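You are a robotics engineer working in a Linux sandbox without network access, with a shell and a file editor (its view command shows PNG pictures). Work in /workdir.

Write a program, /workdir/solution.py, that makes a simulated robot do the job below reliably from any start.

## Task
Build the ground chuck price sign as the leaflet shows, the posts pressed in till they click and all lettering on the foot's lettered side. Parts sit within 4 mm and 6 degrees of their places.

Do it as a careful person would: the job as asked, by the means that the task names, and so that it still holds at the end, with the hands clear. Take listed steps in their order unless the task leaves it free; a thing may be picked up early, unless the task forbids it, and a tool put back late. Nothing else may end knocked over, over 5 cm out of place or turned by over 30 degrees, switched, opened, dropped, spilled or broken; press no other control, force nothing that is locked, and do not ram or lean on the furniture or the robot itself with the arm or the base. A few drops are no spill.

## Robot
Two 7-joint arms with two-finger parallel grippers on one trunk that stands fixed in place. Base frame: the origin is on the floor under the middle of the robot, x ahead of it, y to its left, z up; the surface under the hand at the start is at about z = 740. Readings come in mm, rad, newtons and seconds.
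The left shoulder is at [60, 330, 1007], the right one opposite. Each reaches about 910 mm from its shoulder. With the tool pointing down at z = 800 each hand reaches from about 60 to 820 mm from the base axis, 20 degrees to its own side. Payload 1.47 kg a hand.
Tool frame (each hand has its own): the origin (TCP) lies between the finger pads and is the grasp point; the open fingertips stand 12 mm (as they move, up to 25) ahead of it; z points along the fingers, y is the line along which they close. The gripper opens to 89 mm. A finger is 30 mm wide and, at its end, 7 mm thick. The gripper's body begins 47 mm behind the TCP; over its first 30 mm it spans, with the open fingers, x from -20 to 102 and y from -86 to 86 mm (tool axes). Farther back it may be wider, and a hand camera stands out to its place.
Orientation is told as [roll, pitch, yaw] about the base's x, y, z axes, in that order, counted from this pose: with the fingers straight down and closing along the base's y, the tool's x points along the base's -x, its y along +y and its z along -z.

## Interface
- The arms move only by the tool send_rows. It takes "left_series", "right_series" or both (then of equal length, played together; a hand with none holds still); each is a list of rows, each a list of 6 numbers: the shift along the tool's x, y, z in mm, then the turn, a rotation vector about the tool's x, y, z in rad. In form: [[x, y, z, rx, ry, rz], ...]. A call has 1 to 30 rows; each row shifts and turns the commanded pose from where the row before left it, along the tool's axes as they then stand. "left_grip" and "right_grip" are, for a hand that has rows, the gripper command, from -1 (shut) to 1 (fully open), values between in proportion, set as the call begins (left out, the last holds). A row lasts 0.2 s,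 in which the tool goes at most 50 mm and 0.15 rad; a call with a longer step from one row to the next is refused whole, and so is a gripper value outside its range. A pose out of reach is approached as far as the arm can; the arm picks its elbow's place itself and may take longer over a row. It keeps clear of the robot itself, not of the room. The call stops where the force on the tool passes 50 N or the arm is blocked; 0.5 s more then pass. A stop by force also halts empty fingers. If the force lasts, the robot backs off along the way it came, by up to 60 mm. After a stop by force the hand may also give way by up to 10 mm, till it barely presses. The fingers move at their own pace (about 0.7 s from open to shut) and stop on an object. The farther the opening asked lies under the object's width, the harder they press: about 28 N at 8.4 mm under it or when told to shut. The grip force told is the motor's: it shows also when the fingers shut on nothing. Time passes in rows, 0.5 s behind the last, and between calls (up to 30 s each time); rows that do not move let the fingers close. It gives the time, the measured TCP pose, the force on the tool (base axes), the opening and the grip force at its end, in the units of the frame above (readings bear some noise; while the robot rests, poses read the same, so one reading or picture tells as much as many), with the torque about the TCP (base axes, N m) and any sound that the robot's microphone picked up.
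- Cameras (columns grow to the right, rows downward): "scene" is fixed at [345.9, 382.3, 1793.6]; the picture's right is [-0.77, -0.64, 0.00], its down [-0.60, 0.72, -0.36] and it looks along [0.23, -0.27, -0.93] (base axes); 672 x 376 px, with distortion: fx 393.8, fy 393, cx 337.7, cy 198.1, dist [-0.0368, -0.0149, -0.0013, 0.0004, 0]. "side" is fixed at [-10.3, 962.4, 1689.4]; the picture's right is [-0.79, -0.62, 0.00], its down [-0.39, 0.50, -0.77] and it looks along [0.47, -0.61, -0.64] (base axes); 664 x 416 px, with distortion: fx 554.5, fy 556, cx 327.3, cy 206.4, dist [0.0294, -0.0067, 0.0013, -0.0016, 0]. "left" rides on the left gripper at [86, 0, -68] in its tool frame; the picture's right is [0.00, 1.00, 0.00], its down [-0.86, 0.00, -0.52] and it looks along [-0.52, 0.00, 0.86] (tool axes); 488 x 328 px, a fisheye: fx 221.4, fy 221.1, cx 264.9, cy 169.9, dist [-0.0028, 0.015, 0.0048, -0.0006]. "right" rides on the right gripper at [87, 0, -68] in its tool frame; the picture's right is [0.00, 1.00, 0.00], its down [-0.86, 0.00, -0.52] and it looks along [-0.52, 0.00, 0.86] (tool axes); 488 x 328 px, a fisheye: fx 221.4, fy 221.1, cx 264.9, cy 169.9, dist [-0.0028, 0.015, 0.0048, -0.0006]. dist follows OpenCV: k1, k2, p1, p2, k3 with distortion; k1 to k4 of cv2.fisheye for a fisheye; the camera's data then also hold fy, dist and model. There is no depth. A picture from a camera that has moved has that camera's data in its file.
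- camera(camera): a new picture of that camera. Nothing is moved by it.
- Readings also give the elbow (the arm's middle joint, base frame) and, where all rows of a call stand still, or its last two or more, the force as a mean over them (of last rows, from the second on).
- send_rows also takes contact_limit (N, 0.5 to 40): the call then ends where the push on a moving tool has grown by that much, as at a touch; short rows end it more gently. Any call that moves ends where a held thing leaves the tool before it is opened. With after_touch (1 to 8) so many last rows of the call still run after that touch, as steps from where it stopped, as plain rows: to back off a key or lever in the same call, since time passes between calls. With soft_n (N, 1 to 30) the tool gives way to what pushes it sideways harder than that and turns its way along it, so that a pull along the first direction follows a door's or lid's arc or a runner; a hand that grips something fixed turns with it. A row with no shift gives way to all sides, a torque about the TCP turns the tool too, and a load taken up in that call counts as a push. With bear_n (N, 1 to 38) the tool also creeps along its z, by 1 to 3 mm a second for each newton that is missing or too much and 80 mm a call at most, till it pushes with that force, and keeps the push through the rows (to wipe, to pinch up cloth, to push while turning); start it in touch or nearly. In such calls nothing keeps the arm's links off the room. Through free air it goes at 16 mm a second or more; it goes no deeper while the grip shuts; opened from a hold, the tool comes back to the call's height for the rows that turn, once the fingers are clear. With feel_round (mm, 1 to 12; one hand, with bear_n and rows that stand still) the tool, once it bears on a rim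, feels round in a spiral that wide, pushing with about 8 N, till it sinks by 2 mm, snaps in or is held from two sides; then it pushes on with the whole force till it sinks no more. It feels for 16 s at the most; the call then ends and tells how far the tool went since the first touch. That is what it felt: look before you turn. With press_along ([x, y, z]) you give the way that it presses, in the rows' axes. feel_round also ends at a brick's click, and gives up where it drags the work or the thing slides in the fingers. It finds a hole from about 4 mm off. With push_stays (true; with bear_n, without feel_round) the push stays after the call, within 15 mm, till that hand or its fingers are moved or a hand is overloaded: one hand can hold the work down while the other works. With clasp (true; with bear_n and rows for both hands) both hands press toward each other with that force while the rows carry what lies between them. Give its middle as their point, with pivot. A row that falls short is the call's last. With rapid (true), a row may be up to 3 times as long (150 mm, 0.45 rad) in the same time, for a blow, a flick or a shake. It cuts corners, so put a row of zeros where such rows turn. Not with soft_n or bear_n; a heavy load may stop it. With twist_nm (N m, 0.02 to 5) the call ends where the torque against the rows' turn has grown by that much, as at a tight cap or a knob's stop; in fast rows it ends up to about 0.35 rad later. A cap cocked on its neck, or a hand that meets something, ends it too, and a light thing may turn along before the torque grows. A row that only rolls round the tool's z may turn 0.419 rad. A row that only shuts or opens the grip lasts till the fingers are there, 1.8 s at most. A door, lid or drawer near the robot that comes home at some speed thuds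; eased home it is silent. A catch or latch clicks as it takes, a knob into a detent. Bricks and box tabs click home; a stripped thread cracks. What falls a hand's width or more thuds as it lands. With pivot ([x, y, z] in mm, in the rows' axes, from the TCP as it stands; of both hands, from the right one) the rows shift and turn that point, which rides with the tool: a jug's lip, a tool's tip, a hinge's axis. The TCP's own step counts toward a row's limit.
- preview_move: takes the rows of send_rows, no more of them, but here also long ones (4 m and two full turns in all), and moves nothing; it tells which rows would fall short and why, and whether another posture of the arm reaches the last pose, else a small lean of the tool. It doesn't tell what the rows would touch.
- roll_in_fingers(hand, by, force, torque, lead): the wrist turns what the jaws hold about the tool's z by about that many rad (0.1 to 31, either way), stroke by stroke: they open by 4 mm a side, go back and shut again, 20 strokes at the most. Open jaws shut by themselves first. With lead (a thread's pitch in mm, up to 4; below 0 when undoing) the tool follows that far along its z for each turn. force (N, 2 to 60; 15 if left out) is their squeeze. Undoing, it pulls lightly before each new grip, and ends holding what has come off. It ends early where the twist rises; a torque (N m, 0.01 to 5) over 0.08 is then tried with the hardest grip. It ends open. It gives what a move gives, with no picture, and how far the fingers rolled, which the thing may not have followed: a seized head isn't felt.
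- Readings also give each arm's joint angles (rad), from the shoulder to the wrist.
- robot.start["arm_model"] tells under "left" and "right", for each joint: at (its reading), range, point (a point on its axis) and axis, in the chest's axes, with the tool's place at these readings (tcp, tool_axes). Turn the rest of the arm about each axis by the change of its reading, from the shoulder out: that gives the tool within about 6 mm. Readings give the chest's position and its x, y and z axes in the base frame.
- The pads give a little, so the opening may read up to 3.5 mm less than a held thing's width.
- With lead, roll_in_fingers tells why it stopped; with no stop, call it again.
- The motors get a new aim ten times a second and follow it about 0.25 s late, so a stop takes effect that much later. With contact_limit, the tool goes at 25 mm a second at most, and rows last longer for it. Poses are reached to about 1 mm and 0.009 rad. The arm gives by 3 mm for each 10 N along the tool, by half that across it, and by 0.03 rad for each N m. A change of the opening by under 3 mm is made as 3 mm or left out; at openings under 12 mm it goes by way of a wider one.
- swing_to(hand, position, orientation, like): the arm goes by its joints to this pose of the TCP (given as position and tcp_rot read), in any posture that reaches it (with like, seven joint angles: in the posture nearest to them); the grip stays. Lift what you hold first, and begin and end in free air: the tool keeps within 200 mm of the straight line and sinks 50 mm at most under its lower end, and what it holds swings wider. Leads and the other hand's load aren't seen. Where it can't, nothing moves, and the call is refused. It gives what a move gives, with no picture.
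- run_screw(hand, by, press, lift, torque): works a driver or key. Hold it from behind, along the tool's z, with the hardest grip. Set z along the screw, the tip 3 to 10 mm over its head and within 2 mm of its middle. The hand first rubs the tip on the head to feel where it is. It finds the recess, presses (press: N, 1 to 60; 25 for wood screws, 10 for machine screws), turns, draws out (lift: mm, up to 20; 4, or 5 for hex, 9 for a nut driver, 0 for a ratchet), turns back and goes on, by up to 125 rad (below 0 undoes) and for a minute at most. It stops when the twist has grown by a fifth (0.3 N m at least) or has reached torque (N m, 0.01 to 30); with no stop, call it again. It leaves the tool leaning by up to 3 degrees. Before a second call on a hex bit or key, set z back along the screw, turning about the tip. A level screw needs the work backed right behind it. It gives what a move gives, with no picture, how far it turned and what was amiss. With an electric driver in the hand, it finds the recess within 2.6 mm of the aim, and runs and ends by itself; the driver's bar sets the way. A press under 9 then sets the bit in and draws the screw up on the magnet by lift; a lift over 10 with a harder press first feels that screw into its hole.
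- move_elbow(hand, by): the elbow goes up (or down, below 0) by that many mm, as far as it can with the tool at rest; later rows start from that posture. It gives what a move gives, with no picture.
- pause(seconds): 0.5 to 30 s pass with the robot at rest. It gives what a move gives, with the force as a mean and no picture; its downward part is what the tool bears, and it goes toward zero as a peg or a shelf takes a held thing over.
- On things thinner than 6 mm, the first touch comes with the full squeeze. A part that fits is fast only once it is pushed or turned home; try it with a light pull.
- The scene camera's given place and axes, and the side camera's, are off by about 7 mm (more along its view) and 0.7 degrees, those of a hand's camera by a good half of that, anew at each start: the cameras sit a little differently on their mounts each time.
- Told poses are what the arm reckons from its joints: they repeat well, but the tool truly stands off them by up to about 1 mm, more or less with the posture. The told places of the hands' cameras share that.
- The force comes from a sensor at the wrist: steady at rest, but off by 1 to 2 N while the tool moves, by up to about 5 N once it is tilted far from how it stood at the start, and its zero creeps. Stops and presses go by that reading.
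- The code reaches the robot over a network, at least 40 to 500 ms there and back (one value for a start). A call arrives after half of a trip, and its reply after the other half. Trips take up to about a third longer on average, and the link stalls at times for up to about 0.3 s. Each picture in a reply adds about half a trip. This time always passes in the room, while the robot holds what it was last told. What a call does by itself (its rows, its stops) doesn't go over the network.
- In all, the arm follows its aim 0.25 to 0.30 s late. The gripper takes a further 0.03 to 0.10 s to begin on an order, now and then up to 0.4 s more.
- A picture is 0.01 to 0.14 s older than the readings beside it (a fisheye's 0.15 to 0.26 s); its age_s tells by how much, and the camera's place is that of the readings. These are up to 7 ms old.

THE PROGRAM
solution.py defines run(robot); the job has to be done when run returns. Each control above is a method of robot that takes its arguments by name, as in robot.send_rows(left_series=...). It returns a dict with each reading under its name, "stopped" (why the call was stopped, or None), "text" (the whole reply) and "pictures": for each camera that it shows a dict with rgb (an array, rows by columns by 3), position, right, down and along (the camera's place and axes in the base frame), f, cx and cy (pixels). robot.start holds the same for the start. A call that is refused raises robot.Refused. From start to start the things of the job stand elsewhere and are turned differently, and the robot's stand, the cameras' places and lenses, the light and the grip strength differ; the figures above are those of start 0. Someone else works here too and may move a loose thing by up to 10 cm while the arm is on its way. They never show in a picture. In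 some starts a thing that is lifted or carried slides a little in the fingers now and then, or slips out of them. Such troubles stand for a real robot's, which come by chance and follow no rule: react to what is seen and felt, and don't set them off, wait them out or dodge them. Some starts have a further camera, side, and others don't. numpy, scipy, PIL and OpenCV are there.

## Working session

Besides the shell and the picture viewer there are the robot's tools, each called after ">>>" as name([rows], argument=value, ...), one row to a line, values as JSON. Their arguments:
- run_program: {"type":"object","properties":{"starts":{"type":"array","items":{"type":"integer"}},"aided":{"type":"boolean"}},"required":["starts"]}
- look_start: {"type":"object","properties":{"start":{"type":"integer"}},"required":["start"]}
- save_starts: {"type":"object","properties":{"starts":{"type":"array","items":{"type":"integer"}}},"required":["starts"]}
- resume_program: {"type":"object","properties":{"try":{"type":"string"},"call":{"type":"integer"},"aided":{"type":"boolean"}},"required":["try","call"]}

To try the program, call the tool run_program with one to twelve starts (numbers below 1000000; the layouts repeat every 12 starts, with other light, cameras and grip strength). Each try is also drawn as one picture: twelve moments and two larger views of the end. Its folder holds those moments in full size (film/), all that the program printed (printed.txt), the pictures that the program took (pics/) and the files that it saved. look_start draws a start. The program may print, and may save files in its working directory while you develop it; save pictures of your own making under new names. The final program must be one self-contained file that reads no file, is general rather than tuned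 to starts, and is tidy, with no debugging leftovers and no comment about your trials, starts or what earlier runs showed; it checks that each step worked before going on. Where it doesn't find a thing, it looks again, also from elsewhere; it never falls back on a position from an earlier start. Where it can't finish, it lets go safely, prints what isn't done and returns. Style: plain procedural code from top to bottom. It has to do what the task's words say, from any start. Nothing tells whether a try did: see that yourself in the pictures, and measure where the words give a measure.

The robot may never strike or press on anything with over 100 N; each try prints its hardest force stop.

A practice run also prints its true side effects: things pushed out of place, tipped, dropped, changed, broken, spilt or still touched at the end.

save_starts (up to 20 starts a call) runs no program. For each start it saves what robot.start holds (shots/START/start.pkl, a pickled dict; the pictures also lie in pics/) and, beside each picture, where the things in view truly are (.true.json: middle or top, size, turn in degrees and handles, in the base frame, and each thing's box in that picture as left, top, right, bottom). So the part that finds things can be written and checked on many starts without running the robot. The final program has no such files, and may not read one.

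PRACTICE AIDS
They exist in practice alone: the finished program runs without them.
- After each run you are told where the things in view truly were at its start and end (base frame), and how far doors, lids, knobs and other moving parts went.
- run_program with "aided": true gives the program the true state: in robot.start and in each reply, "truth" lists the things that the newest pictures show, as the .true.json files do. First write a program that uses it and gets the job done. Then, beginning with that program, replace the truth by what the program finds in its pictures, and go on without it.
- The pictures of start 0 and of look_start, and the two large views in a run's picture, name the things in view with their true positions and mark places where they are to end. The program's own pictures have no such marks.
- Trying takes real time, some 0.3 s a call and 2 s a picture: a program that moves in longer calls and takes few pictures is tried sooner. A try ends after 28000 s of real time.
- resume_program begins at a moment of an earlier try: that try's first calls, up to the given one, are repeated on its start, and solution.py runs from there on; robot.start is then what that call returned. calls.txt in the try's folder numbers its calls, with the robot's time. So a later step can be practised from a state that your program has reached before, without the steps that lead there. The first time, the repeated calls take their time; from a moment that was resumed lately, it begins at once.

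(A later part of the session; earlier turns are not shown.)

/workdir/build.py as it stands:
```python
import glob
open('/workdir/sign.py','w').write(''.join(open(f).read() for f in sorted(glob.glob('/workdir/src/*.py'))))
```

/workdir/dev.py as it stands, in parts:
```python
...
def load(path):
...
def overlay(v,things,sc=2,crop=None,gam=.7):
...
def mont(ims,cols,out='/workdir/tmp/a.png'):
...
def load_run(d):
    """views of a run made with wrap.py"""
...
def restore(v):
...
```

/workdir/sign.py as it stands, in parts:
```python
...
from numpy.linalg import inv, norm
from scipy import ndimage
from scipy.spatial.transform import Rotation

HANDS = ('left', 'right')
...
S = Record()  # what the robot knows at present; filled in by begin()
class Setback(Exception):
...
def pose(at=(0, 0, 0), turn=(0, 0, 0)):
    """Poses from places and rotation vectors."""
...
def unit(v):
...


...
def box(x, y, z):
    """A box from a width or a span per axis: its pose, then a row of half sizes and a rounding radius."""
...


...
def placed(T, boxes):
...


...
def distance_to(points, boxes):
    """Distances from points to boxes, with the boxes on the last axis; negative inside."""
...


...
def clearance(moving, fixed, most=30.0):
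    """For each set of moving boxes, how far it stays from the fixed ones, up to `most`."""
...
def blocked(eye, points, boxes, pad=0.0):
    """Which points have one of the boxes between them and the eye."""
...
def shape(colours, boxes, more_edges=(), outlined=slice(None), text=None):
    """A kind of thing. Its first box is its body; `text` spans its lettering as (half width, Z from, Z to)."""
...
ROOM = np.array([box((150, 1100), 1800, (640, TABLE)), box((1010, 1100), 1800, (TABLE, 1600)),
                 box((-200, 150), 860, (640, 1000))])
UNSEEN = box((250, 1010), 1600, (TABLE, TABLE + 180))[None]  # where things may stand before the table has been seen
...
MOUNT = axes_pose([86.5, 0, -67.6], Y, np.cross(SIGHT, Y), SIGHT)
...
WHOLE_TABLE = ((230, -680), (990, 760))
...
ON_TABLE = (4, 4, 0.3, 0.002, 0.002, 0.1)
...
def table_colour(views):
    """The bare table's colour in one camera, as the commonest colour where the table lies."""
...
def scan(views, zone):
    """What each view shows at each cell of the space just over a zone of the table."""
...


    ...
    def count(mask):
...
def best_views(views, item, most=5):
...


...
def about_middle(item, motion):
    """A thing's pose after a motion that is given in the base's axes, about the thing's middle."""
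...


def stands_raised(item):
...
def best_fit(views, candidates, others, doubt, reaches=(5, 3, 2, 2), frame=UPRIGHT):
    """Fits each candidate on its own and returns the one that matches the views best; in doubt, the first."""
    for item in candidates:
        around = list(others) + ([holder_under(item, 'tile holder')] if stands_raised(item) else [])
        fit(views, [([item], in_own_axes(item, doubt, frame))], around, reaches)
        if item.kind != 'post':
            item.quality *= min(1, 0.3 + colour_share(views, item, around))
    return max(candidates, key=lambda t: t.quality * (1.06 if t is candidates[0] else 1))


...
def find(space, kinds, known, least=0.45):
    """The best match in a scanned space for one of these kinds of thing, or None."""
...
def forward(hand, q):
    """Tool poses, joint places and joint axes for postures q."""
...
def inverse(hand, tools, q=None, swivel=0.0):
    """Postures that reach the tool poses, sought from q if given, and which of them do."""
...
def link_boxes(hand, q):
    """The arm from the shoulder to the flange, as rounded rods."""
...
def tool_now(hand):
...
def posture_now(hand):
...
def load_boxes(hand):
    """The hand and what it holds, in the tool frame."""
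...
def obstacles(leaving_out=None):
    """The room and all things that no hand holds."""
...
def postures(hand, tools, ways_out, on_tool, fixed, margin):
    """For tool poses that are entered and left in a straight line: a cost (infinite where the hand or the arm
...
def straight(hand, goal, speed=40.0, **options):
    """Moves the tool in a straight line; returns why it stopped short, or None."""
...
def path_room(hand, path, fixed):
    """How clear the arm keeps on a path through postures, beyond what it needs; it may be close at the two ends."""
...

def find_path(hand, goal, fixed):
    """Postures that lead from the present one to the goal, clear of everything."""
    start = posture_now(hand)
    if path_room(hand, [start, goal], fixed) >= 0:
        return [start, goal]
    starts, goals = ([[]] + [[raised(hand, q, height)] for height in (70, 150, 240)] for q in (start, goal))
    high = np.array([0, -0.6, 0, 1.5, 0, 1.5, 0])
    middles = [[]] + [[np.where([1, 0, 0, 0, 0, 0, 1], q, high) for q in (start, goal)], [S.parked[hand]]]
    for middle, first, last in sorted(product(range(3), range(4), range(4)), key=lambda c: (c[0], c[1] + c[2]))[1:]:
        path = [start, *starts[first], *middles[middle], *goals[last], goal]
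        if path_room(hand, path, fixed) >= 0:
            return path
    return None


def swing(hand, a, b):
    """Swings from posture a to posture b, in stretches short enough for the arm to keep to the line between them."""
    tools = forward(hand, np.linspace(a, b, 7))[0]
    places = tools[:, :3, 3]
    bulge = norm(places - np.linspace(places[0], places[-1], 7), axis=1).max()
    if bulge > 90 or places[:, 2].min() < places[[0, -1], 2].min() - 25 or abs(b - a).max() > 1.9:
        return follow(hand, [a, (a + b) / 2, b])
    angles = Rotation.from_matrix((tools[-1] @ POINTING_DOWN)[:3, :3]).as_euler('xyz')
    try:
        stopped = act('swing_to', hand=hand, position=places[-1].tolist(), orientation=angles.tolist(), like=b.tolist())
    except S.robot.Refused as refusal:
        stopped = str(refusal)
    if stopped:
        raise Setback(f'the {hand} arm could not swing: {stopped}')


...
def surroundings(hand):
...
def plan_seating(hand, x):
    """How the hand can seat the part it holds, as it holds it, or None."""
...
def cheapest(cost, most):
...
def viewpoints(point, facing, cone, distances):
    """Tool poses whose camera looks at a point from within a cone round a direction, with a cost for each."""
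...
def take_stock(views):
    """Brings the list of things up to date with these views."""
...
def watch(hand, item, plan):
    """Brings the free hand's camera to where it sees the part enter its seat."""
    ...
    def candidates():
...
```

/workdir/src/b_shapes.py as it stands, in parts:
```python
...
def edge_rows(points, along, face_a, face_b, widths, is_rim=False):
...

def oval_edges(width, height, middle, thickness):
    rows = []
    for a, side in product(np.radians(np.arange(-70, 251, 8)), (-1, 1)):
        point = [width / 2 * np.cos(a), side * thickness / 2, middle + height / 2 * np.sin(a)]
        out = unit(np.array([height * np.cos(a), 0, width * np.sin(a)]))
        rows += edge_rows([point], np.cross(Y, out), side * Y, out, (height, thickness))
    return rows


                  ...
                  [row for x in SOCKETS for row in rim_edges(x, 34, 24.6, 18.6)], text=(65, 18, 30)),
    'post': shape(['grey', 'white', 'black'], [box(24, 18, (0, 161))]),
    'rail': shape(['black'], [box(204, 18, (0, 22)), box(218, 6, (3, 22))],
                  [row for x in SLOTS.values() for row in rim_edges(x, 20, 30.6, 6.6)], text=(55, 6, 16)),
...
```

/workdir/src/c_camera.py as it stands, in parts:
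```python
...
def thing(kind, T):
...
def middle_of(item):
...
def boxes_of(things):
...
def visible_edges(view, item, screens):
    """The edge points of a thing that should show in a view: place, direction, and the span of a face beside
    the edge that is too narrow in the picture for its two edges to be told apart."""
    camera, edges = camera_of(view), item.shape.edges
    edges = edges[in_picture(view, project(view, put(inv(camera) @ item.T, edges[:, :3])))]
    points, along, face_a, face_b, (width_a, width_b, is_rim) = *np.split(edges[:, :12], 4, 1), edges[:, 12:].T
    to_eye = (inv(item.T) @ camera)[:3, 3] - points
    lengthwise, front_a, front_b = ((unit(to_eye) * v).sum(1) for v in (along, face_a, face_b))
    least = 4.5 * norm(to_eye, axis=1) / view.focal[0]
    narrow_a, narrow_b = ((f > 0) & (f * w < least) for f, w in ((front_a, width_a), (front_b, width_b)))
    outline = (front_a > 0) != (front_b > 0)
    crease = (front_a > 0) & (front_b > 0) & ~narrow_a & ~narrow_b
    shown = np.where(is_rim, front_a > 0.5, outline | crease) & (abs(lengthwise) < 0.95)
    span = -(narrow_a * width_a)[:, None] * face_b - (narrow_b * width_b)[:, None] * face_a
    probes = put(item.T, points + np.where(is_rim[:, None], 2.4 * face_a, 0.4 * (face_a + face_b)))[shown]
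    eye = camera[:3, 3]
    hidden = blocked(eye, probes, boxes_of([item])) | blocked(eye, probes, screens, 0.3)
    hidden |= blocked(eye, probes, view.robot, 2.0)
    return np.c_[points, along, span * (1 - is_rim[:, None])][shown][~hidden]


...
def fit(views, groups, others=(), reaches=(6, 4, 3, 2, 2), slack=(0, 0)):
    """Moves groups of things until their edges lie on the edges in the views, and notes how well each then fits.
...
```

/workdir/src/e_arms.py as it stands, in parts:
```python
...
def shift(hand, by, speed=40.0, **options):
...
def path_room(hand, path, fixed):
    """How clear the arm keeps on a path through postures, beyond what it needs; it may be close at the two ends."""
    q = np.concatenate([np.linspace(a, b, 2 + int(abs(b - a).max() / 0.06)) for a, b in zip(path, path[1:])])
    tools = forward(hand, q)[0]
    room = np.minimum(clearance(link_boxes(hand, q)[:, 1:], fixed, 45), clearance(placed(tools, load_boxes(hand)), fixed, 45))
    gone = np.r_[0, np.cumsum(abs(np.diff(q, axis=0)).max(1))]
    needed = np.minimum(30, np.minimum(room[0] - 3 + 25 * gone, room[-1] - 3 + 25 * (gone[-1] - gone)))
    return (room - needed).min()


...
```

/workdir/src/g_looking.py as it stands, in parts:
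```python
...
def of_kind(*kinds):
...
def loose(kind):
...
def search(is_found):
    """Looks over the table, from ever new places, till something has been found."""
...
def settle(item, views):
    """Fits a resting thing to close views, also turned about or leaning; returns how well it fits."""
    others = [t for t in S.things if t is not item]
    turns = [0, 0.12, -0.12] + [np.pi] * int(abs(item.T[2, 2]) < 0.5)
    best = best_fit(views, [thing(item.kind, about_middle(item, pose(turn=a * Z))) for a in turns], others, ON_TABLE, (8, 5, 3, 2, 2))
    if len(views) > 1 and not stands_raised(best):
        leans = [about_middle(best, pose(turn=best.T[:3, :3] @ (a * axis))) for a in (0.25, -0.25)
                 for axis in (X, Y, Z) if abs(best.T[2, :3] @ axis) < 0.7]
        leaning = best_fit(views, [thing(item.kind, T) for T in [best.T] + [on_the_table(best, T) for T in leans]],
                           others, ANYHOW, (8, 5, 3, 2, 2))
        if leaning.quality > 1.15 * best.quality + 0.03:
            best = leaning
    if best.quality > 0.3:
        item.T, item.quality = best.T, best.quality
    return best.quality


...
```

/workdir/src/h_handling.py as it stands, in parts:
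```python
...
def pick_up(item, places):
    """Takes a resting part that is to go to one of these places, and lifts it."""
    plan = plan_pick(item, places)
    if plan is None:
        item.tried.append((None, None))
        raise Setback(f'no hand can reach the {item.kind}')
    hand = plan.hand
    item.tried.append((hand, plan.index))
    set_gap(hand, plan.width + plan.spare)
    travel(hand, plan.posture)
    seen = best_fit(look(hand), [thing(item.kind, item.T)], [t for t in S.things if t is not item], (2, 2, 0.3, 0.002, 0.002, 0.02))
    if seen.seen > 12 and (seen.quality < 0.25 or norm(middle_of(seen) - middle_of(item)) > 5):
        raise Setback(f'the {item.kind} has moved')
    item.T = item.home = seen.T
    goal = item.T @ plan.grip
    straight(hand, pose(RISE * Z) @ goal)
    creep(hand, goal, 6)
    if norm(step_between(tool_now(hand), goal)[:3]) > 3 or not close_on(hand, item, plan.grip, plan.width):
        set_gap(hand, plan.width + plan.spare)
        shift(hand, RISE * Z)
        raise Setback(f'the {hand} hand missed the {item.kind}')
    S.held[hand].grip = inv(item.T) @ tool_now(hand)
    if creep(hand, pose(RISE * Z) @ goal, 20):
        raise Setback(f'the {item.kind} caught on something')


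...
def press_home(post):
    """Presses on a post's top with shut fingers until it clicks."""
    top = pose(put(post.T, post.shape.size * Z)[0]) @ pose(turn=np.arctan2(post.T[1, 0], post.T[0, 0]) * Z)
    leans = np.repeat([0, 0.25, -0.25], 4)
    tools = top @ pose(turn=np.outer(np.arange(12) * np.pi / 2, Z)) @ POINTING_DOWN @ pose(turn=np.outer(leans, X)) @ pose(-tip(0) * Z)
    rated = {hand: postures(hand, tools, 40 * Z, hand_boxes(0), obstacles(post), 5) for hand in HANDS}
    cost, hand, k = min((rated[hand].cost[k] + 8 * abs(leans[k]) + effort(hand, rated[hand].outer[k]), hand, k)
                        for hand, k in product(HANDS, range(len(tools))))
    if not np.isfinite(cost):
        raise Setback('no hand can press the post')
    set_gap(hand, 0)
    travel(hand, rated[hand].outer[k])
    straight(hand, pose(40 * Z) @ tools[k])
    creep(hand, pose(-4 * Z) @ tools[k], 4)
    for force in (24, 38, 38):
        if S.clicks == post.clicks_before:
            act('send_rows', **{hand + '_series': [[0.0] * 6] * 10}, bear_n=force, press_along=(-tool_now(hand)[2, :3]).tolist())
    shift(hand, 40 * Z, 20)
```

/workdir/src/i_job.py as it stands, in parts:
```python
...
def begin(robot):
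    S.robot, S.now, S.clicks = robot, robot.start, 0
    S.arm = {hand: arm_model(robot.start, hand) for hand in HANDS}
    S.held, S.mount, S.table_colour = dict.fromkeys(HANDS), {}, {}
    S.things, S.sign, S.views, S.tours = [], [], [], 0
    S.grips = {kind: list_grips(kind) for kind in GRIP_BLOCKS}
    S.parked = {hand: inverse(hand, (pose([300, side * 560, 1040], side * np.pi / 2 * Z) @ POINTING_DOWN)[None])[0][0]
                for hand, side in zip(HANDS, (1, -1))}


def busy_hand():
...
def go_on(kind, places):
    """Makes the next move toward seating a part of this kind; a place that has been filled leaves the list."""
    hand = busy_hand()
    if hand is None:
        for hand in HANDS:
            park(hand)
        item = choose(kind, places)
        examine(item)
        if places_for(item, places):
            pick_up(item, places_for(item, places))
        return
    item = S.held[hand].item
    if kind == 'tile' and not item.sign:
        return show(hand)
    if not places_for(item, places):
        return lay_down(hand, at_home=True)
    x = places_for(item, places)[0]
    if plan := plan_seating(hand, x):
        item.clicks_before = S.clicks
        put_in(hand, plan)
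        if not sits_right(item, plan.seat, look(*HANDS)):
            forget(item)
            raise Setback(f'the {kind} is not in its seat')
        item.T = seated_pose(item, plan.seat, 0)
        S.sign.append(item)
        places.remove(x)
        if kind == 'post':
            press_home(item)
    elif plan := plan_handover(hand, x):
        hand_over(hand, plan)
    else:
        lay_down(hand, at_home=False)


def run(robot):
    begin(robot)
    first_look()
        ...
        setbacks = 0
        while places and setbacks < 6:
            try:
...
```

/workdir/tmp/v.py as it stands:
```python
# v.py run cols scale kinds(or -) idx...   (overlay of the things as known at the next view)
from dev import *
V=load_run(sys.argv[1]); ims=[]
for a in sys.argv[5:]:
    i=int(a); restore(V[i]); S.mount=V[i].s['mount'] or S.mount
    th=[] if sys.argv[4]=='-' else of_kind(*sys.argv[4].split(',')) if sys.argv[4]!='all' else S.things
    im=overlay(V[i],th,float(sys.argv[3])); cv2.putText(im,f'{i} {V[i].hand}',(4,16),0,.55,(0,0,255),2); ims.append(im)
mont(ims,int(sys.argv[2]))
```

View /workdir/tmp/a.png

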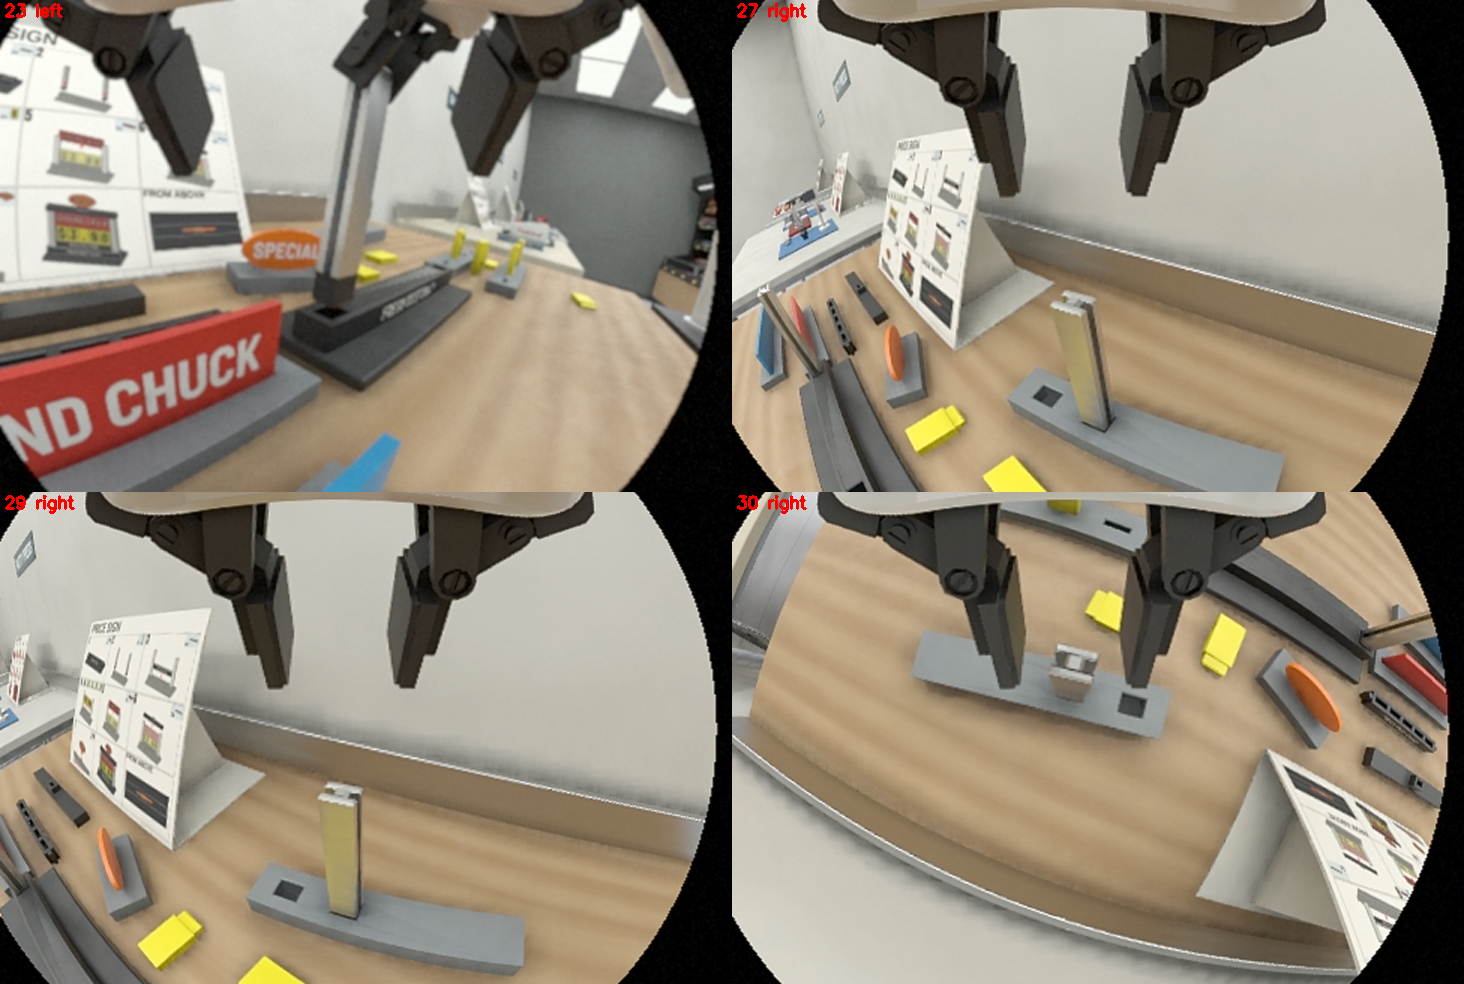

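```bash
cd /workdir; python - <<'E'
def sub(p,a,b,n=1):
    p='/workdir/src/'+p; s=open(p).read(); assert a in s,(p,a); open(p,'w').write(s.replace(a,b))
sub('b_shapes.py','''def oval_edges(''','''def groove_edges(width, half_groove, low, high):
    """Points on the rims of the grooves that run up both narrow sides."""
    heights = np.arange(low, high, 8)[:, None] * Z
    return [row for x, y in product((-1, 1), repeat=2)
            for row in edge_rows([x * width / 2, y * half_groove, 0] + heights, Z, x * X, -y * Y, (50, 50), True)]


def oval_edges(''')
sub('b_shapes.py',"[box(24, 18, (0, 161))]),\n    'rail'","[box(24, 18, (0, 161))], groove_edges(24, 3.4, 26, 158)),\n    'rail'")
sub('c_camera.py',"np.where(is_rim, front_a > 0.5,","np.where(is_rim, front_a > 0.45,")
sub('e_arms.py',"room[-1] - 3 + 25 * (gone[-1] - gone)","max(room[-1], 3) - 3 + 25 * (gone[-1] - gone)")
sub('g_looking.py','''    others = [t for t in S.things if t is not item]
    turns = [0, 0.12, -0.12] + [np.pi] * int(abs(item.T[2, 2]) < 0.5)
    best = best_fit(views, [thing(item.kind, about_middle(item, pose(turn=a * Z))) for a in turns], others, ON_TABLE, (8, 5, 3, 2, 2))
    if len(views) > 1 and not stands_raised(best):
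''','''    others = [t for t in S.things if t is not item]
    holders = [t for t in others if 'holder' in t.kind and distance_to(item.T[:3, 3], boxes_of([t]))[0] < 0]
    if holders and stands_raised(item):
        fit(views, [([item, holders[0]], (1.5, 1.5, 0.3, 0.002, 0.002, 0.02))], others, (5, 3, 2, 2))
        best = best_fit(views, [thing(item.kind, item.T)], others, (1, 1, 0.5, 0.01, 0.01, 0.005))
    else:
        turns = [0, 0.12, -0.12] + [np.pi] * int(abs(item.T[2, 2]) < 0.5)
        best = best_fit(views, [thing(item.kind, about_middle(item, pose(turn=a * Z))) for a in turns], others, ON_TABLE,
                        (8, 5, 3, 2, 2))
''')
sub('h_handling.py',"(2, 2, 0.3, 0.002, 0.002, 0.02))","(2, 2, 0.3, 0.002, 0.002, 0.01))")
sub('i_job.py','''    hand = busy_hand()
    if hand is None:
''','''    hand = busy_hand()
    if S.unpressed:
        return press_home(S.unpressed)
    if hand is None:
''')
sub('i_job.py','''        item.clicks_before = S.clicks
''','''        S.clicks = 0
''')
sub('i_job.py','''        if kind == 'post':
            press_home(item)
''','''        S.unpressed = item if kind == 'post' and not S.clicks else None
''')
sub('i_job.py',"S.robot, S.now, S.clicks = robot, robot.start, 0","S.robot, S.now, S.clicks, S.unpressed = robot, robot.start, 0, None")
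sub('i_job.py',"while places and setbacks","while (places or S.unpressed) and setbacks")
sub('h_handling.py',"        if S.clicks == post.clicks_before:","        if not S.clicks:")
sub('h_handling.py',"    shift(hand, 40 * Z, 20)\n","    shift(hand, 40 * Z, 20)\n    S.unpressed = None\n")
E
cat > edit.py <<'E'
def sub(p,a,b):
    import glob
    p=glob.glob('/workdir/src/'+p+'*')[0]; s=open(p).read(); assert s.count(a)==1,(p,s.count(a),a); open(p,'w').write(s.replace(a,b))
def redo(p,name,new):
    """replace a top-level def"""
    import glob,re
    p=glob.glob('/workdir/src/'+p+'*')[0]; s=open(p).read(); m=re.search(r'^def '+name+r'\(.*?(?=^\S|\Z)',s[:],re.S|re.M)
    a=s.index('def '+name+'('); m=re.compile(r'\n\n\n(?=\S)|\Z').search(s,a)
    open(p,'w').write(s[:a]+new.strip('\n')+(s[m.start():] if m.group() else '\n'))
E
cat > tmp/t2.py <<'E'
from dev import *
V=load_run('009_start0')
for idx in ((18,19),(27,28),(27,28,29),(31,32)):
    restore(V[idx[0]]); p=min(loose('post'),key=lambda t:-t.T[1,3]); h=of_kind('post holder')[0]; p.T[:3,:3]=h.T[:3,:3]
    print(settle(p,[V[i] for i in idx]),middle_of(p),np.degrees(np.arctan2(p.T[1,0],p.T[0,0])))
E
./py tmp/t2.py
```

```text
0.7086007886383194 [816.82 -51.31 827.42] 97.69301343997485
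0.6276216043221826 [ 825.91 -109.98  826.51] 97.91783765228011
0.6848614797493565 [ 825.92 -109.96  826.42] 97.95820518113653
0.5710526766345231 [ 825.37 -110.5   826.44] 98.04945221320988
```

>>> run_program(starts=[0], aided=true)

```text
start 0: the program ran to its end; ended at 387 s after 237 calls; force stops 0; side effects: sign rail is still touched; picture: runs/010_start0/film.png
truly, at the start (base frame, mm): price rail middle [663.0, 366.0, 751.0], turned 91.0 degrees; dollar tile middle [381.0, -215.0, 746.0], turned 12.0 degrees; figure three tile middle [586.0, -316.0, 746.0], turned -175.0 degrees; point tile middle [588.0, -197.0, 772.0], turned -106.0 degrees; figure nine tile middle [710.0, 24.0, 746.0], turned -95.0 degrees; figure eight tile middle [730.0, -96.0, 746.0], turned 175.0 degrees; ground chuck panel middle [594.0, 387.0, 774.0], turned -87.0 degrees; cross bar middle [733.0, 433.0, 755.0], turned -88.0 degrees; offer flag middle [725.0, 142.0, 777.0], turned -111.0 degrees; grooved post middle [817.0, -51.0, 828.0], turned -82.0 degrees; grooved post middle [825.0, -110.0, 828.0], turned -82.0 degrees; figure four tile middle [528.0, -198.0, 781.0], turned -90.0 degrees; tile holder middle [528.0, -230.0, 750.0], turned -90.0 degrees; figure six tile middle [528.0, -326.0, 780.0], turned -90.0 degrees; figure seven tile middle [633.0, -198.0, 781.0], turned -90.0 degrees; tile holder middle [633.0, -230.0, 750.0], turned -90.0 degrees
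truly, at the end (base frame, mm): price rail middle [298.0, -584.0, 1018.0], turned -94.0 degrees; dollar tile middle [381.0, -215.0, 746.0], turned 12.0 degrees; figure three tile middle [586.0, -316.0, 746.0], turned -175.0 degrees; point tile middle [588.0, -197.0, 772.0], turned -106.0 degrees; figure nine tile middle [710.0, 24.0, 746.0], turned -95.0 degrees; figure eight tile middle [730.0, -96.0, 746.0], turned 175.0 degrees; ground chuck panel middle [594.0, 387.0, 774.0], turned -87.0 degrees; cross bar middle [733.0, 433.0, 755.0], turned -88.0 degrees; offer flag middle [725.0, 142.0, 777.0], turned -111.0 degrees; grooved post middle [608.0, 215.0, 835.0], turned -90.0 degrees; grooved post middle [608.0, -15.0, 835.0], turned -90.0 degrees; ground round panel middle [508.0, 430.0, 774.0], turned -90.0 degrees; panel holder middle [508.0, 430.0, 748.0], turned -90.0 degrees; figure six tile middle [528.0, -326.0, 780.0], turned -90.0 degrees; panel holder middle [594.0, 387.0, 748.0], turned -87.0 degrees
the right arm could not swing: it found no way there; nothing moved
the right arm could not swing: it found no way there; nothing moved
the right arm could not swing: it found no way there; nothing moved
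the right arm could not swing: it found no way there; nothing moved
the right arm could not swing: it found no way there; nothing moved
the right arm could not swing: it found no way there; nothing moved
Not done: rail [0]
calls 237 pics 47 real 323 cpu 33 built 3
```

```bash
cd /workdir; ./lg 010 | sed -n '/^> press_home/,$p' | awk '/swing.*dq0.[01]. *$/{l=$0;next} {if($0~/REFUSED/)print l; print}' | grep -v "@ view" | head -135
```

```text
> press_home <post [607.51 215.11 834.81] q0.68>
 # 139 send_ l [553.9 313.4 887.3] F [0.6 0.2 0.] gap 0.0 n1 
 # 145 send_ l [608.1 214.6 978.8] F [-0.1 -0.3 0.] gap 0.0 n1 
 # 146 send_ l [608.5 214.9 940.8] F [-0.2 0.1 0.5] gap 0.0 n9 contact_limit=4 stopped in row 9 (left hand): the force on the tool changed by as much as was asked; the co
 # 147 send_ l [612.5 213.8 940.] F [-0.2 0.4 23.8] gap 0.0 n10 bear_n=24 
 # 148 send_ l [608.5 214.9 939.6] F [-17.4 5. 38.3] gap 0.0 n10 bear_n=38 heard: snap
 # 149 send_ l [607.7 214.3 952.] F [-0.3 -0.2 0.4] gap 0.0 n2 
< press_home None <post [607.51 215.11 834.81] q0.68> cpu0.9
> examine <post [824.93 -110.56 828.31] q0.53>
 < settle 0.68 <post [825.46 -109.99 826.69] q0.68> cpu0.0
< examine None <post [825.46 -109.99 826.69] q0.68> cpu0.4
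 truth grooved post est-true [0.46 0.01 -1.31] yaw -82.0 tilt 0 est yaw 98.3 tilt 0.4
> pick_up <post [825.46 -109.99 826.69] q0.68> .
 < plan_pick {cost=0.71 hand=right width=24.00 spare=14.00} <post [825.46 -109.99 826.69] q0.68> cpu1.0
 # 161 send_ r [734.7 -26. 937.9] F [2.5 0.1 2.5] gap 38.4 n1 
 # 166 send_ r [820.8 -111.3 973.1] F [1. 0.1 0.8] gap 38.4 n1 
 # 167 send_ r [821.7 -109. 904.] F [1.3 0. 1.] gap 38.4 n14 contact_limit=6 
 # 168 send_ r [821.7 -109.3 903.9] F [1.2 -0.4 1.] gap 24.0 n1 
 # 169 send_ r [821.2 -111.3 974.7] F [1.2 0. -0.8] gap 24.0 n15 contact_limit=20 
< pick_up None <post [825.14 -111.58 897.45] q0.68> cpu1.1
> put_in right {cost=0.19 spare=14.00}
 < watch None cpu3.9
 < measure_sign 0.74 cpu0.0
 truth sign foot est-true [-0.33 0.3 -0.06] yaw -90.0 tilt 0 est yaw -89.9 tilt 0.2
 < measure_held 0.71 cpu0.0
 truth grooved post est-true [-1.76 -0.83 -2.22] yaw -90.0 tilt 0 est yaw 90.3 tilt 1.1
 # 174 send_ r [605.2 -14.5 973.] F [1.4 0.2 -0.4] gap 24.0 n1 
 # 175 send_ r [604.8 -14.5 940.7] F [1.2 -0.3 -0.3] gap 24.0 n7 contact_limit=8 
 < measure_sign 0.70 cpu0.0
 truth sign foot est-true [-0.41 0.14 0.01] yaw -90.0 tilt 0 est yaw -89.8 tilt 0.1
 < measure_held 0.74 cpu0.1
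 truth grooved post est-true [-1.46 -0.53 -1.46] yaw -90.0 tilt 1 est yaw 90.0 tilt 0.3
 # 179 send_ r [604.2 -13.7 938.8] F [0.9 -0.1 -0.3] gap 24.0 n1 contact_limit=8 
 # 180 send_ r [605.6 -14.5 910.7] F [1.1 -1.6 3.8] gap 24.0 n7 contact_limit=8 
 # 181 send_ r [605.6 -14.5 910.6] F [1.4 0.1 1.2] gap 37.7 n1 
 # 182 send_ r [605.6 -15. 969.9] F [1.3 0. 1.3] gap 37.7 n3 
< put_in None cpu4.1
 < measure_sign 0.72 cpu0.0
 truth sign foot est-true [-0.3 0.28 -0.07] yaw -90.0 tilt 0 est yaw -89.8 tilt 0.2
< sits_right . <post [609.04 -15.41 833.77] q0.68> cpu0.0
 truth grooved post est-true [0.05 0.06 -1.89] yaw -89.0 tilt 0 est yaw 90.2 tilt 0.2
> press_home <post [608.05 -14.94 834.11] q0.68>
 # 186 send_ r [605.7 -15.1 969.9] F [1.2 -0.2 0.9] gap 0.0 n1 
 # 189 send_ r [607.5 -16.2 977.5] F [0. -0.4 0.1] gap 0.0 n1 
 # 190 send_ r [608.1 -14.4 940.2] F [0. 0.2 0.7] gap 0.0 n9 contact_limit=4 stopped in row 9 (right hand): the force on the tool changed by as much as was asked; the com
 # 191 send_ r [609.3 -13.9 939.1] F [-6.9 -4.5 24.5] gap 0.0 n10 bear_n=24 heard: snap
 # 192 send_ r [608.7 -14.5 960.1] F [0.5 -0.2 0.1] gap 0.0 n3 
< press_home None <post [608.05 -14.94 834.11] q0.68> cpu0.1
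> examine <rail [662.63 365.87 750.96] q0.85>
 < settle 0.79 <rail [662.93 365.79 750.93] q0.79> cpu0.2
 ink rail [None, '0.034 d0.56 s1.00'] None
< examine None <rail [662.93 365.79 750.93] q0.79> cpu0.6
 truth price rail est-true [-0.07 -0.21 -0.07] yaw 91.0 tilt 0 est yaw -89.2 tilt 180.0
> pick_up <rail [662.93 365.79 750.93] q0.79> .
 < plan_pick {cost=5.22 hand=left width=18.00 spare=14.00} <rail [662.93 365.79 750.93] q0.79> cpu1.4
 # 204 send_ l [642.9 392.9 873.6] F [-0.1 0.3 0.3] gap 31.9 n1 
 # 209 send_ l [662.8 387. 844.1] F [-0.1 0.1 0.3] gap 31.9 n1 
 # 210 send_ l [663.4 386.9 773.4] F [-0.2 0.1 0.3] gap 31.9 n15 contact_limit=6 
 # 211 send_ l [663. 386.9 773.6] F [-0.5 0.2 0.5] gap 18.0 n1 
 # 212 send_ l [662.9 387.5 843.6] F [-0.2 0.2 -0.9] gap 18.0 n15 contact_limit=20 
< pick_up None <rail [662.65 365.79 821.03] q0.79> cpu1.4
< plan_handover {width=18.00} cpu0.5
> hand_over left {width=18.00}
 # 213 send_ r [299.9 -559.6 1040.6] F [0.1 -0.4 -0.2] gap 31.9 n1 
 < measure_held 0.35 cpu0.1
 truth price rail est-true [0.26 0.15 0.2] yaw -94.0 tilt 100 est yaw 85.4 tilt 79.3
 # 222 send_ r [447.8 -69.6 982.1] F [1.5 -2.4 -0.9] gap 31.9 n1 
 # 223 send_ r [448. -0.9 969.1] F [1.6 -1.8 -0.2] gap 31.9 n14 contact_limit=5 
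 # 224 send_ r [448. -0.9 968.8] F [1.9 -2.3 -0.5] gap 18.0 n1 
 # 225 send_ l [449.2 34.9 918.1] F [0.7 0. 0.1] gap 32.4 n1 
 # 226 send_ l [450. 93.9 907.7] F [1.1 0.1 0.] gap 32.4 n2 
< hand_over None cpu0.2
> put_in right {cost=0.47 spare=14.00}
 # 227 swing r [447.5 0.4 1038.9] F [1.9 -1.8 -1.6] gap 18.0 dq0.01 
 # 228 swing_to REFUSED it found no way there; nothing moved
< put_in SETBACK the right arm could not swing: it found no way there; nothing moved
> put_in right {cost=0.48 spare=14.00}
 # 227 swing r [447.5 0.4 1038.9] F [1.9 -1.8 -1.6] gap 18.0 dq0.01 
 # 229 swing_to REFUSED it found no way there; nothing moved
< put_in SETBACK the right arm could not swing: it found no way there; nothing moved
> put_in right {cost=0.48 spare=14.00}
 # 227 swing r [447.5 0.4 1038.9] F [1.9 -1.8 -1.6] gap 18.0 dq0.01 
 # 230 swing_to REFUSED it found no way there; nothing moved
< put_in SETBACK the right arm could not swing: it found no way there; nothing moved
> put_in right {cost=0.48 spare=14.00}
 # 227 swing r [447.5 0.4 1038.9] F [1.9 -1.8 -1.6] gap 18.0 dq0.01 
 # 231 swing_to REFUSED it found no way there; nothing moved
< put_in SETBACK the right arm could not swing: it found no way there; nothing moved
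> put_in right {cost=0.48 spare=14.00}
 # 227 swing r [447.5 0.4 1038.9] F [1.9 -1.8 -1.6] gap 18.0 dq0.01 
 # 232 swing_to REFUSED it found no way there; nothing moved
< put_in SETBACK the right arm could not swing: it found no way there; nothing moved
> put_in right {cost=0.48 spare=14.00}
 # 227 swing r [447.5 0.4 1038.9] F [1.9 -1.8 -1.6] gap 18.0 dq0.01 
 # 233 swing_to REFUSED it found no way there; nothing moved
< put_in SETBACK the right arm could not swing: it found no way there; nothing moved
```

```bash
cd /workdir; sed -n '224,238p' runs/010_start0/calls.txt | cut -c1-400; grep -n -B3 -A12 "watch" runs/010_start0/log.txt | sed -n 20,60p | cut -c1-150
```

```text
224 371.4 s send_rows
225 373.2 s send_rows
226 374.3 s send_rows
227 375.5 s swing_to
228 379.5 s swing_to
229 381.1 s swing_to
230 384.1 s swing_to
231 386.8 s swing_to
--
214-< pick_up None <post  [ 825.14 -111.58  897.45] q0.68> cpu1.1
215-> put_in right {cost=0.19 spare=14.00}
216- # 170 swing r [604.9 -13.8 973.7] F [ 1.1  0.2 -0.2] gap 24.0 dq0.01 
217: > watch right <post  [608.08 -14.59 896.42] q0.68> {cost=0.19 spare=14.00}
218: < watch None cpu3.9
219- @ view 36 left call 172
220- @ view 37 right call 173
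221- > measure_sign .
222- < measure_sign 0.74 cpu0.0
223-   truth sign foot est-true [-0.33  0.3  -0.06] yaw -90.0 tilt 0 est yaw -89.9 tilt 0.2
224- > measure_held right .
225- < measure_held 0.71 cpu0.0
226-   truth grooved post est-true [-1.76 -0.83 -2.22] yaw -90.0 tilt 0 est yaw 90.3 tilt 1.1
227- # 174 send_ r [605.2 -14.5 973. ] F [ 1.4  0.2 -0.4] gap 24.0 n1  
228- # 175 send_ r [604.8 -14.5 940.7] F [ 1.2 -0.3 -0.3] gap 24.0 n7 contact_limit=8 
229- @ view 38 left call 177
230- @ view 39 right call 178
```

View /workdir/runs/010_start0/film.png

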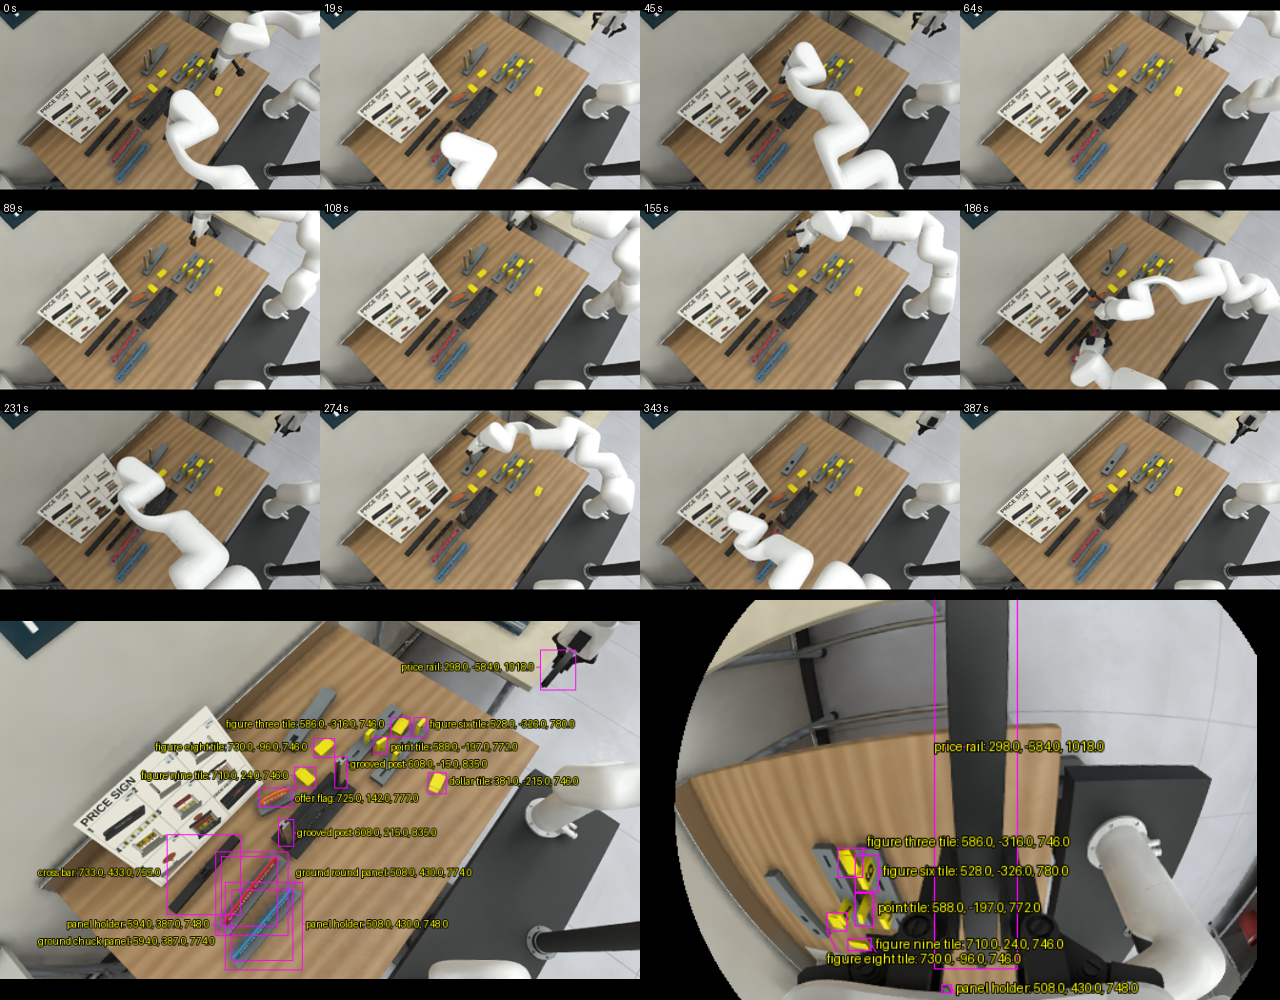

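```bash
cd /workdir; cat > tmp/t2.py <<'E'
from dev import *
import sign
V=load_run('010_start0'); restore(V[36])
hand='right'; plan=plan_seating(hand,115); item=S.held[hand].item
pv=sign.plan_view
def dbg(hand, points, facing, cone, distances, extra, screens):
    tools, cost = viewpoints(points.mean(0), unit(facing), cone, distances)
    fixed = surroundings(hand)
    rated = postures(hand, tools, 0 * Z, load_boxes(hand), np.concatenate([fixed, extra]), 30)
    print(len(tools),np.isfinite(rated.cost).sum(), np.isfinite(postures(hand, tools, 0 * Z, load_boxes(hand), obstacles(), 30).cost).sum())
    for k in cheapest(rated.cost+cost,8):
        print(tools[k,:3,3],tools[k,:3,2],rated.inner[k],blocked((tools[k] @ MOUNT)[:3, 3], points, screens).mean(), path_room(hand,[rated.inner[k]]*2,fixed), find_path(hand,rated.inner[k],fixed) is not None)
sign.plan_view=dbg
watch(hand,item,plan); print(posture_now('left'),posture_now('right'),tool_now('right'))
E
./py tmp/t2.py
```

```text
240 24 141
[523.11 -81.27 856.51] [ 0.72  0.49 -0.49] [ 1.61  0.9  -0.77  1.61 -0.59  0.97 -1.76] 0.0 4.602134739680196 False
[501.22 -30.28 868.4 ] [ 0.82  0.14 -0.56] [ 0.89  0.34  0.03  2.13 -1.51  0.84 -0.55] 0.0 15.0 False
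[512.51 -33.11 854.9 ] [ 0.84  0.24 -0.49] [ 0.94  0.45  0.02  2.03 -1.48  0.98 -0.19] 0.0 15.0 False
[510.34   7.53 872.51] [ 0.78 -0.18 -0.59] [ 0.57  0.2   0.11  2.28 -2.09  0.43 -0.72] 0.0 15.0 False
[475.67 -75.66 851.62] [ 0.83  0.38 -0.41] [ 1.11  0.61  0.02  1.83 -1.31  1.25 -1.46] 0.0 13.621344344506952 False
[474.04 -86.07 872.41] [ 0.75  0.42 -0.52] [ 1.73  0.74 -0.77  1.79 -0.69  0.94 -1.77] 0.0 6.940440471084969 False
[487.7  -43.45 852.17] [ 0.88  0.19 -0.43] [ 0.99  0.45  0.04  2.09 -1.58  1.04 -0.95] 0.0 5.915515871610403 False
[489.78 -74.21 853.34] [ 0.81  0.4  -0.43] [ 1.08  0.63  0.02  1.79 -1.29  1.24 -1.05] 0.0 7.307338156897686 False
[-0.76 -0.5  -0.01  2.3  -0.    1.34  1.78] [ 0.56  0.25  0.03  1.89 -0.54  0.59  0.96] [[  0.85   0.01   0.53 604.8 ]
 [  0.01  -1.     0.01 -13.9 ]
 [  0.53  -0.    -0.85 973.8 ]
 [  0.     0.     0.     1.  ]]
```

```bash
cd /workdir; python - <<'E'
from edit import *
sub('d_',"return max(candidates, key=lambda t: t.quality * (1.06 if t is candidates[0] else 1))","return max(candidates, key=lambda t: (t.quality * (1.06 if t is candidates[0] else 1) - 0.25) * (t.seen + 10))")
sub('b_',"box((-200, 150), 860, (640, 1000))])","box((-200, 150), 860, (640, 1000)), box((-130, 0), 130, (1000, 1900))])")
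sub('g_','''        turns = [0, 0.12, -0.12] + [np.pi] * int(abs(item.T[2, 2]) < 0.5)
        best = best_fit(views, [thing(item.kind, about_middle(item, pose(turn=a * Z))) for a in turns], others, ON_TABLE,
                        (8, 5, 3, 2, 2))
''','''        poses = [about_middle(item, pose(turn=a * Z)) for a in (0, 0.12, -0.12)]
        poses += [item.T @ pose(item.shape.middle, np.pi * Y) @ pose(-item.shape.middle)] * (item.kind in ('tile', 'rail', 'bar', 'flag'))
        best = best_fit(views, [thing(item.kind, T) for T in poses], others, ON_TABLE, (8, 5, 3, 2, 2))
''')
redo('e_','path_room','''
def arm_room(hand, q, fixed):
    """How clear an arm and its load keep in these postures."""
    on_tool = placed(forward(hand, q)[0], load_boxes(hand))
    return np.minimum(clearance(link_boxes(hand, q)[:, 1:], fixed, 45), clearance(on_tool, fixed, 45))


def is_free(hand, a, b, fixed):
    """Whether the swing from posture a to b keeps clear; it may be close to things at its two ends."""
    q = np.linspace(a, b, 2 + int(abs(b - a).max() / 0.06))
    room, gone = arm_room(hand, q, fixed), abs(q - a).max(1)
    needed = np.minimum(room[0] + 25 * gone, max(room[-1], 3) + 25 * gone[::-1]) - 3
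    return (room >= np.minimum(needed, 30)).all()
''')
redo('e_','raised','''
def postures_near(hand, q):
    """Postures with the tool drawn up, back, or toward the shoulder from where it is in posture q."""
    tool = forward(hand, q[None])[0][0]
    inward = unit((S.arm[hand].points[1] - tool[:3, 3]) * [1, 1, 0])
    ways = [Z, Z + 0.6 * inward, inward, -tool[:3, 2], inward - tool[:3, 2], np.sign(S.arm[hand].points[1, 1]) * Y]
    tools = pose(np.concatenate([length * unit(np.array(ways)) for length in (70, 150, 240)])) @ tool
    near, reached = inverse(hand, tools, np.tile(q, (len(tools), 1)))
    return near[reached]
''')
redo('e_','find_path','''
def find_path(hand, goal, fixed):
    """Postures that lead from the present one to the goal, clear of everything, or None."""
    start, arm = posture_now(hand), S.arm[hand]
    if is_free(hand, start, goal, fixed):
        return [start, goal]
    if arm_room(hand, goal[None], fixed)[0] < 0:
        return None
    high = np.where([1, 0, 0, 0, 0, 0, 1], [start, goal], [0, -0.6, 0, 1.5, 0, 1.5, 0])
    between = np.linspace(start, goal, 50) + np.random.default_rng(0).normal(0, 0.4, (50, 7))
    vias = np.concatenate([postures_near(hand, start), postures_near(hand, goal), high, [S.parked[hand]], between.clip(arm.low, arm.high)])
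    nodes = np.concatenate([[start, goal], vias[arm_room(hand, vias, fixed) > 22]])
    lengths = norm((nodes[:, None] - nodes) * [1, 1, 1, 1, 0.5, 0.5, 0.3], axis=-1) ** 1.3 + 0.3
    lengths[0, 1], cleared = np.inf, set()
    for _ in range(120):
        before, route = csgraph.dijkstra(lengths, indices=0, return_predecessors=True)[1], [1]
        while route[0] > 0:
            route.insert(0, before[route[0]])
        if route[0] < 0:
            break
        for a, b in sorted(set(zip(route, route[1:])) - cleared):
            if not is_free(hand, nodes[a], nodes[b], fixed):
                lengths[a, b] = lengths[b, a] = np.inf
                break
            cleared.add((a, b))
        else:
            return list(nodes[route])
    return None
''')
sub('a_',"from scipy import ndimage\n","from scipy import ndimage\nfrom scipy.sparse import csgraph\n")
sub('e_','''    except S.robot.Refused as refusal:
        stopped = str(refusal)
''','''    except S.robot.Refused:
        stopped = next(filter(None, (straight(hand, tool) for tool in tools[2::2])), None)
''')
sub('h_',"    shift(hand, 40 * Z, 20)\n    S.unpressed","    shift(hand, 40 * Z, 20)\n    straight(hand, pose(40 * Z) @ tools[k])\n    S.unpressed")
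E
sed -i 's/path_room(hand,\[rated.inner\[k\]\]\*2,fixed), find_path(hand,rated.inner\[k\],fixed) is not None/len(find_path(hand,rated.inner[k],fixed) or []),time.time()%100/; s/^import sign/import sign,time/' tmp/t2.py; ./py tmp/t2.py | head -9
cat > tmp/t3.py <<'E'
from dev import *
import time
# offline survey on the old 12 layouts
M=pickle.load(open('tmp/mounts.pkl','rb'))
for s in map(int,sys.argv[1:]):
    V,TR=load(f'runs/007_start{s}/shots.pkl'); th=[b for b in map(true_thing,TR) if b]; V=V[:12]
    S.mount={h:M[s,h] for h in HANDS}; S.table_colour={h:table_colour([v for v in V if v.hand==h]) for h in HANDS}
    S.foot=find(scan(V,WHOLE_TABLE),['foot'],[],.15); S.things=[S.foot]; S.sign=[S.foot]; take_stock(V); o=[]
    for b in S.things:
        if b.kind in('leaflet','post holder'): continue
        t=min([t for t in th if t.kind==b.kind],key=lambda t:norm(middle_of(t)-middle_of(b))); e=norm(middle_of(t)-middle_of(b)); a=np.degrees(np.arccos(np.clip(t.T[:3,2]@b.T[:3,2],-1,1)))
        if e>2.5 or a>6: o.append(f'{t.name} e{e:.1f} a{a:.0f} q{b.quality:.2f}')
    print(s,len(S.things),o)
E
./py tmp/t3.py 12 13 14 15 16 17 > tmp/o1.txt & python -c "import time;time.sleep(1)"; PYTHONPATH=/workdir python tmp/t3.py 18 19 20 21 22 23 > tmp/o2.txt; wait; cat tmp/o1.txt tmp/o2.txt
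```

```text
240 23 141
[523.11 -81.27 856.51] [ 0.72  0.49 -0.49] [ 1.61  0.9  -0.77  1.61 -0.59  0.97 -1.76] 0.0 0 2.5619194507598877
[501.22 -30.28 868.4 ] [ 0.82  0.14 -0.56] [ 0.89  0.34  0.03  2.13 -1.51  0.84 -0.55] 0.0 4 2.671665906906128
[512.51 -33.11 854.9 ] [ 0.84  0.24 -0.49] [ 0.94  0.45  0.02  2.03 -1.48  0.98 -0.19] 0.0 4 2.8559086322784424
[510.34   7.53 872.51] [ 0.78 -0.18 -0.59] [ 0.57  0.2   0.11  2.28 -2.09  0.43 -0.72] 0.0 4 2.9763691425323486
[475.67 -75.66 851.62] [ 0.83  0.38 -0.41] [ 1.11  0.61  0.02  1.83 -1.31  1.25 -1.46] 0.0 4 3.11270809173584
[487.7  -43.45 852.17] [ 0.88  0.19 -0.43] [ 0.99  0.45  0.04  2.09 -1.58  1.04 -0.95] 0.0 3 3.1777637004852295
[489.78 -74.21 853.34] [ 0.81  0.4  -0.43] [ 1.08  0.63  0.02  1.79 -1.29  1.24 -1.05] 0.0 4 3.359071969985962
[514.56 -94.31 839.41] [ 0.72  0.53 -0.44] [ 1.03  0.84  0.09  1.46 -1.18  1.41 -2.92] 0.0 4 3.8372249603271484
12 23 []
13 23 ['figure three tile e0.6 a177 q0.56', 'figure eight tile e5.3 a41 q0.42']
14 22 ['price rail e0.8 a180 q0.69']
15 23 []
16 23 ['figure nine tile e1.0 a8 q0.50', 'price rail e0.3 a180 q0.74']
17 23 []Traceback (most recent call last):
  File "/workdir/tmp/t3.py", line 1, in <module>
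    from dev import *
  File "/workdir/dev.py", line 2, in <module>
    import pickle, numpy as np, cv2, sign
ModuleNotFoundError: No module named 'cv2'
```

```bash
cd /workdir; grep -A12 "> examine <rail" runs/010_start0/log.txt | grep view; cat > tmp/t2.py <<'E'
from dev import *
V=load_run('010_start0'); restore(V[42]); r=of_kind('rail')[0]; W=[V[42],V[43]]
up=r.T @ pose(r.shape.middle, np.pi * Y) @ pose(-r.shape.middle)
for vs in (W,best_views(V[:16],r)):
  for T in (r.T,up):
    b=best_fit(vs,[thing('rail',T)],[t for t in S.things if t is not r],ON_TABLE); print(b.T[2,2],b.quality,b.seen)
ims=[overlay(v,th,3)[250:750,300:1200] for v in W for th in ([b],[])]
mont(ims,2)
E
./py tmp/t2.py
```

```text
 @ view 42 left call 198
 @ view 43 left call 203
-0.9999996788661722 0.7916355083627059 167.02877560511484
0.9999998126006578 0.8114798826447537 285.1748239241823
-0.99999991868446 0.8370637640139319 159.27106379968828
0.9999998690841497 0.8114970493189478 314.43583229498626
```

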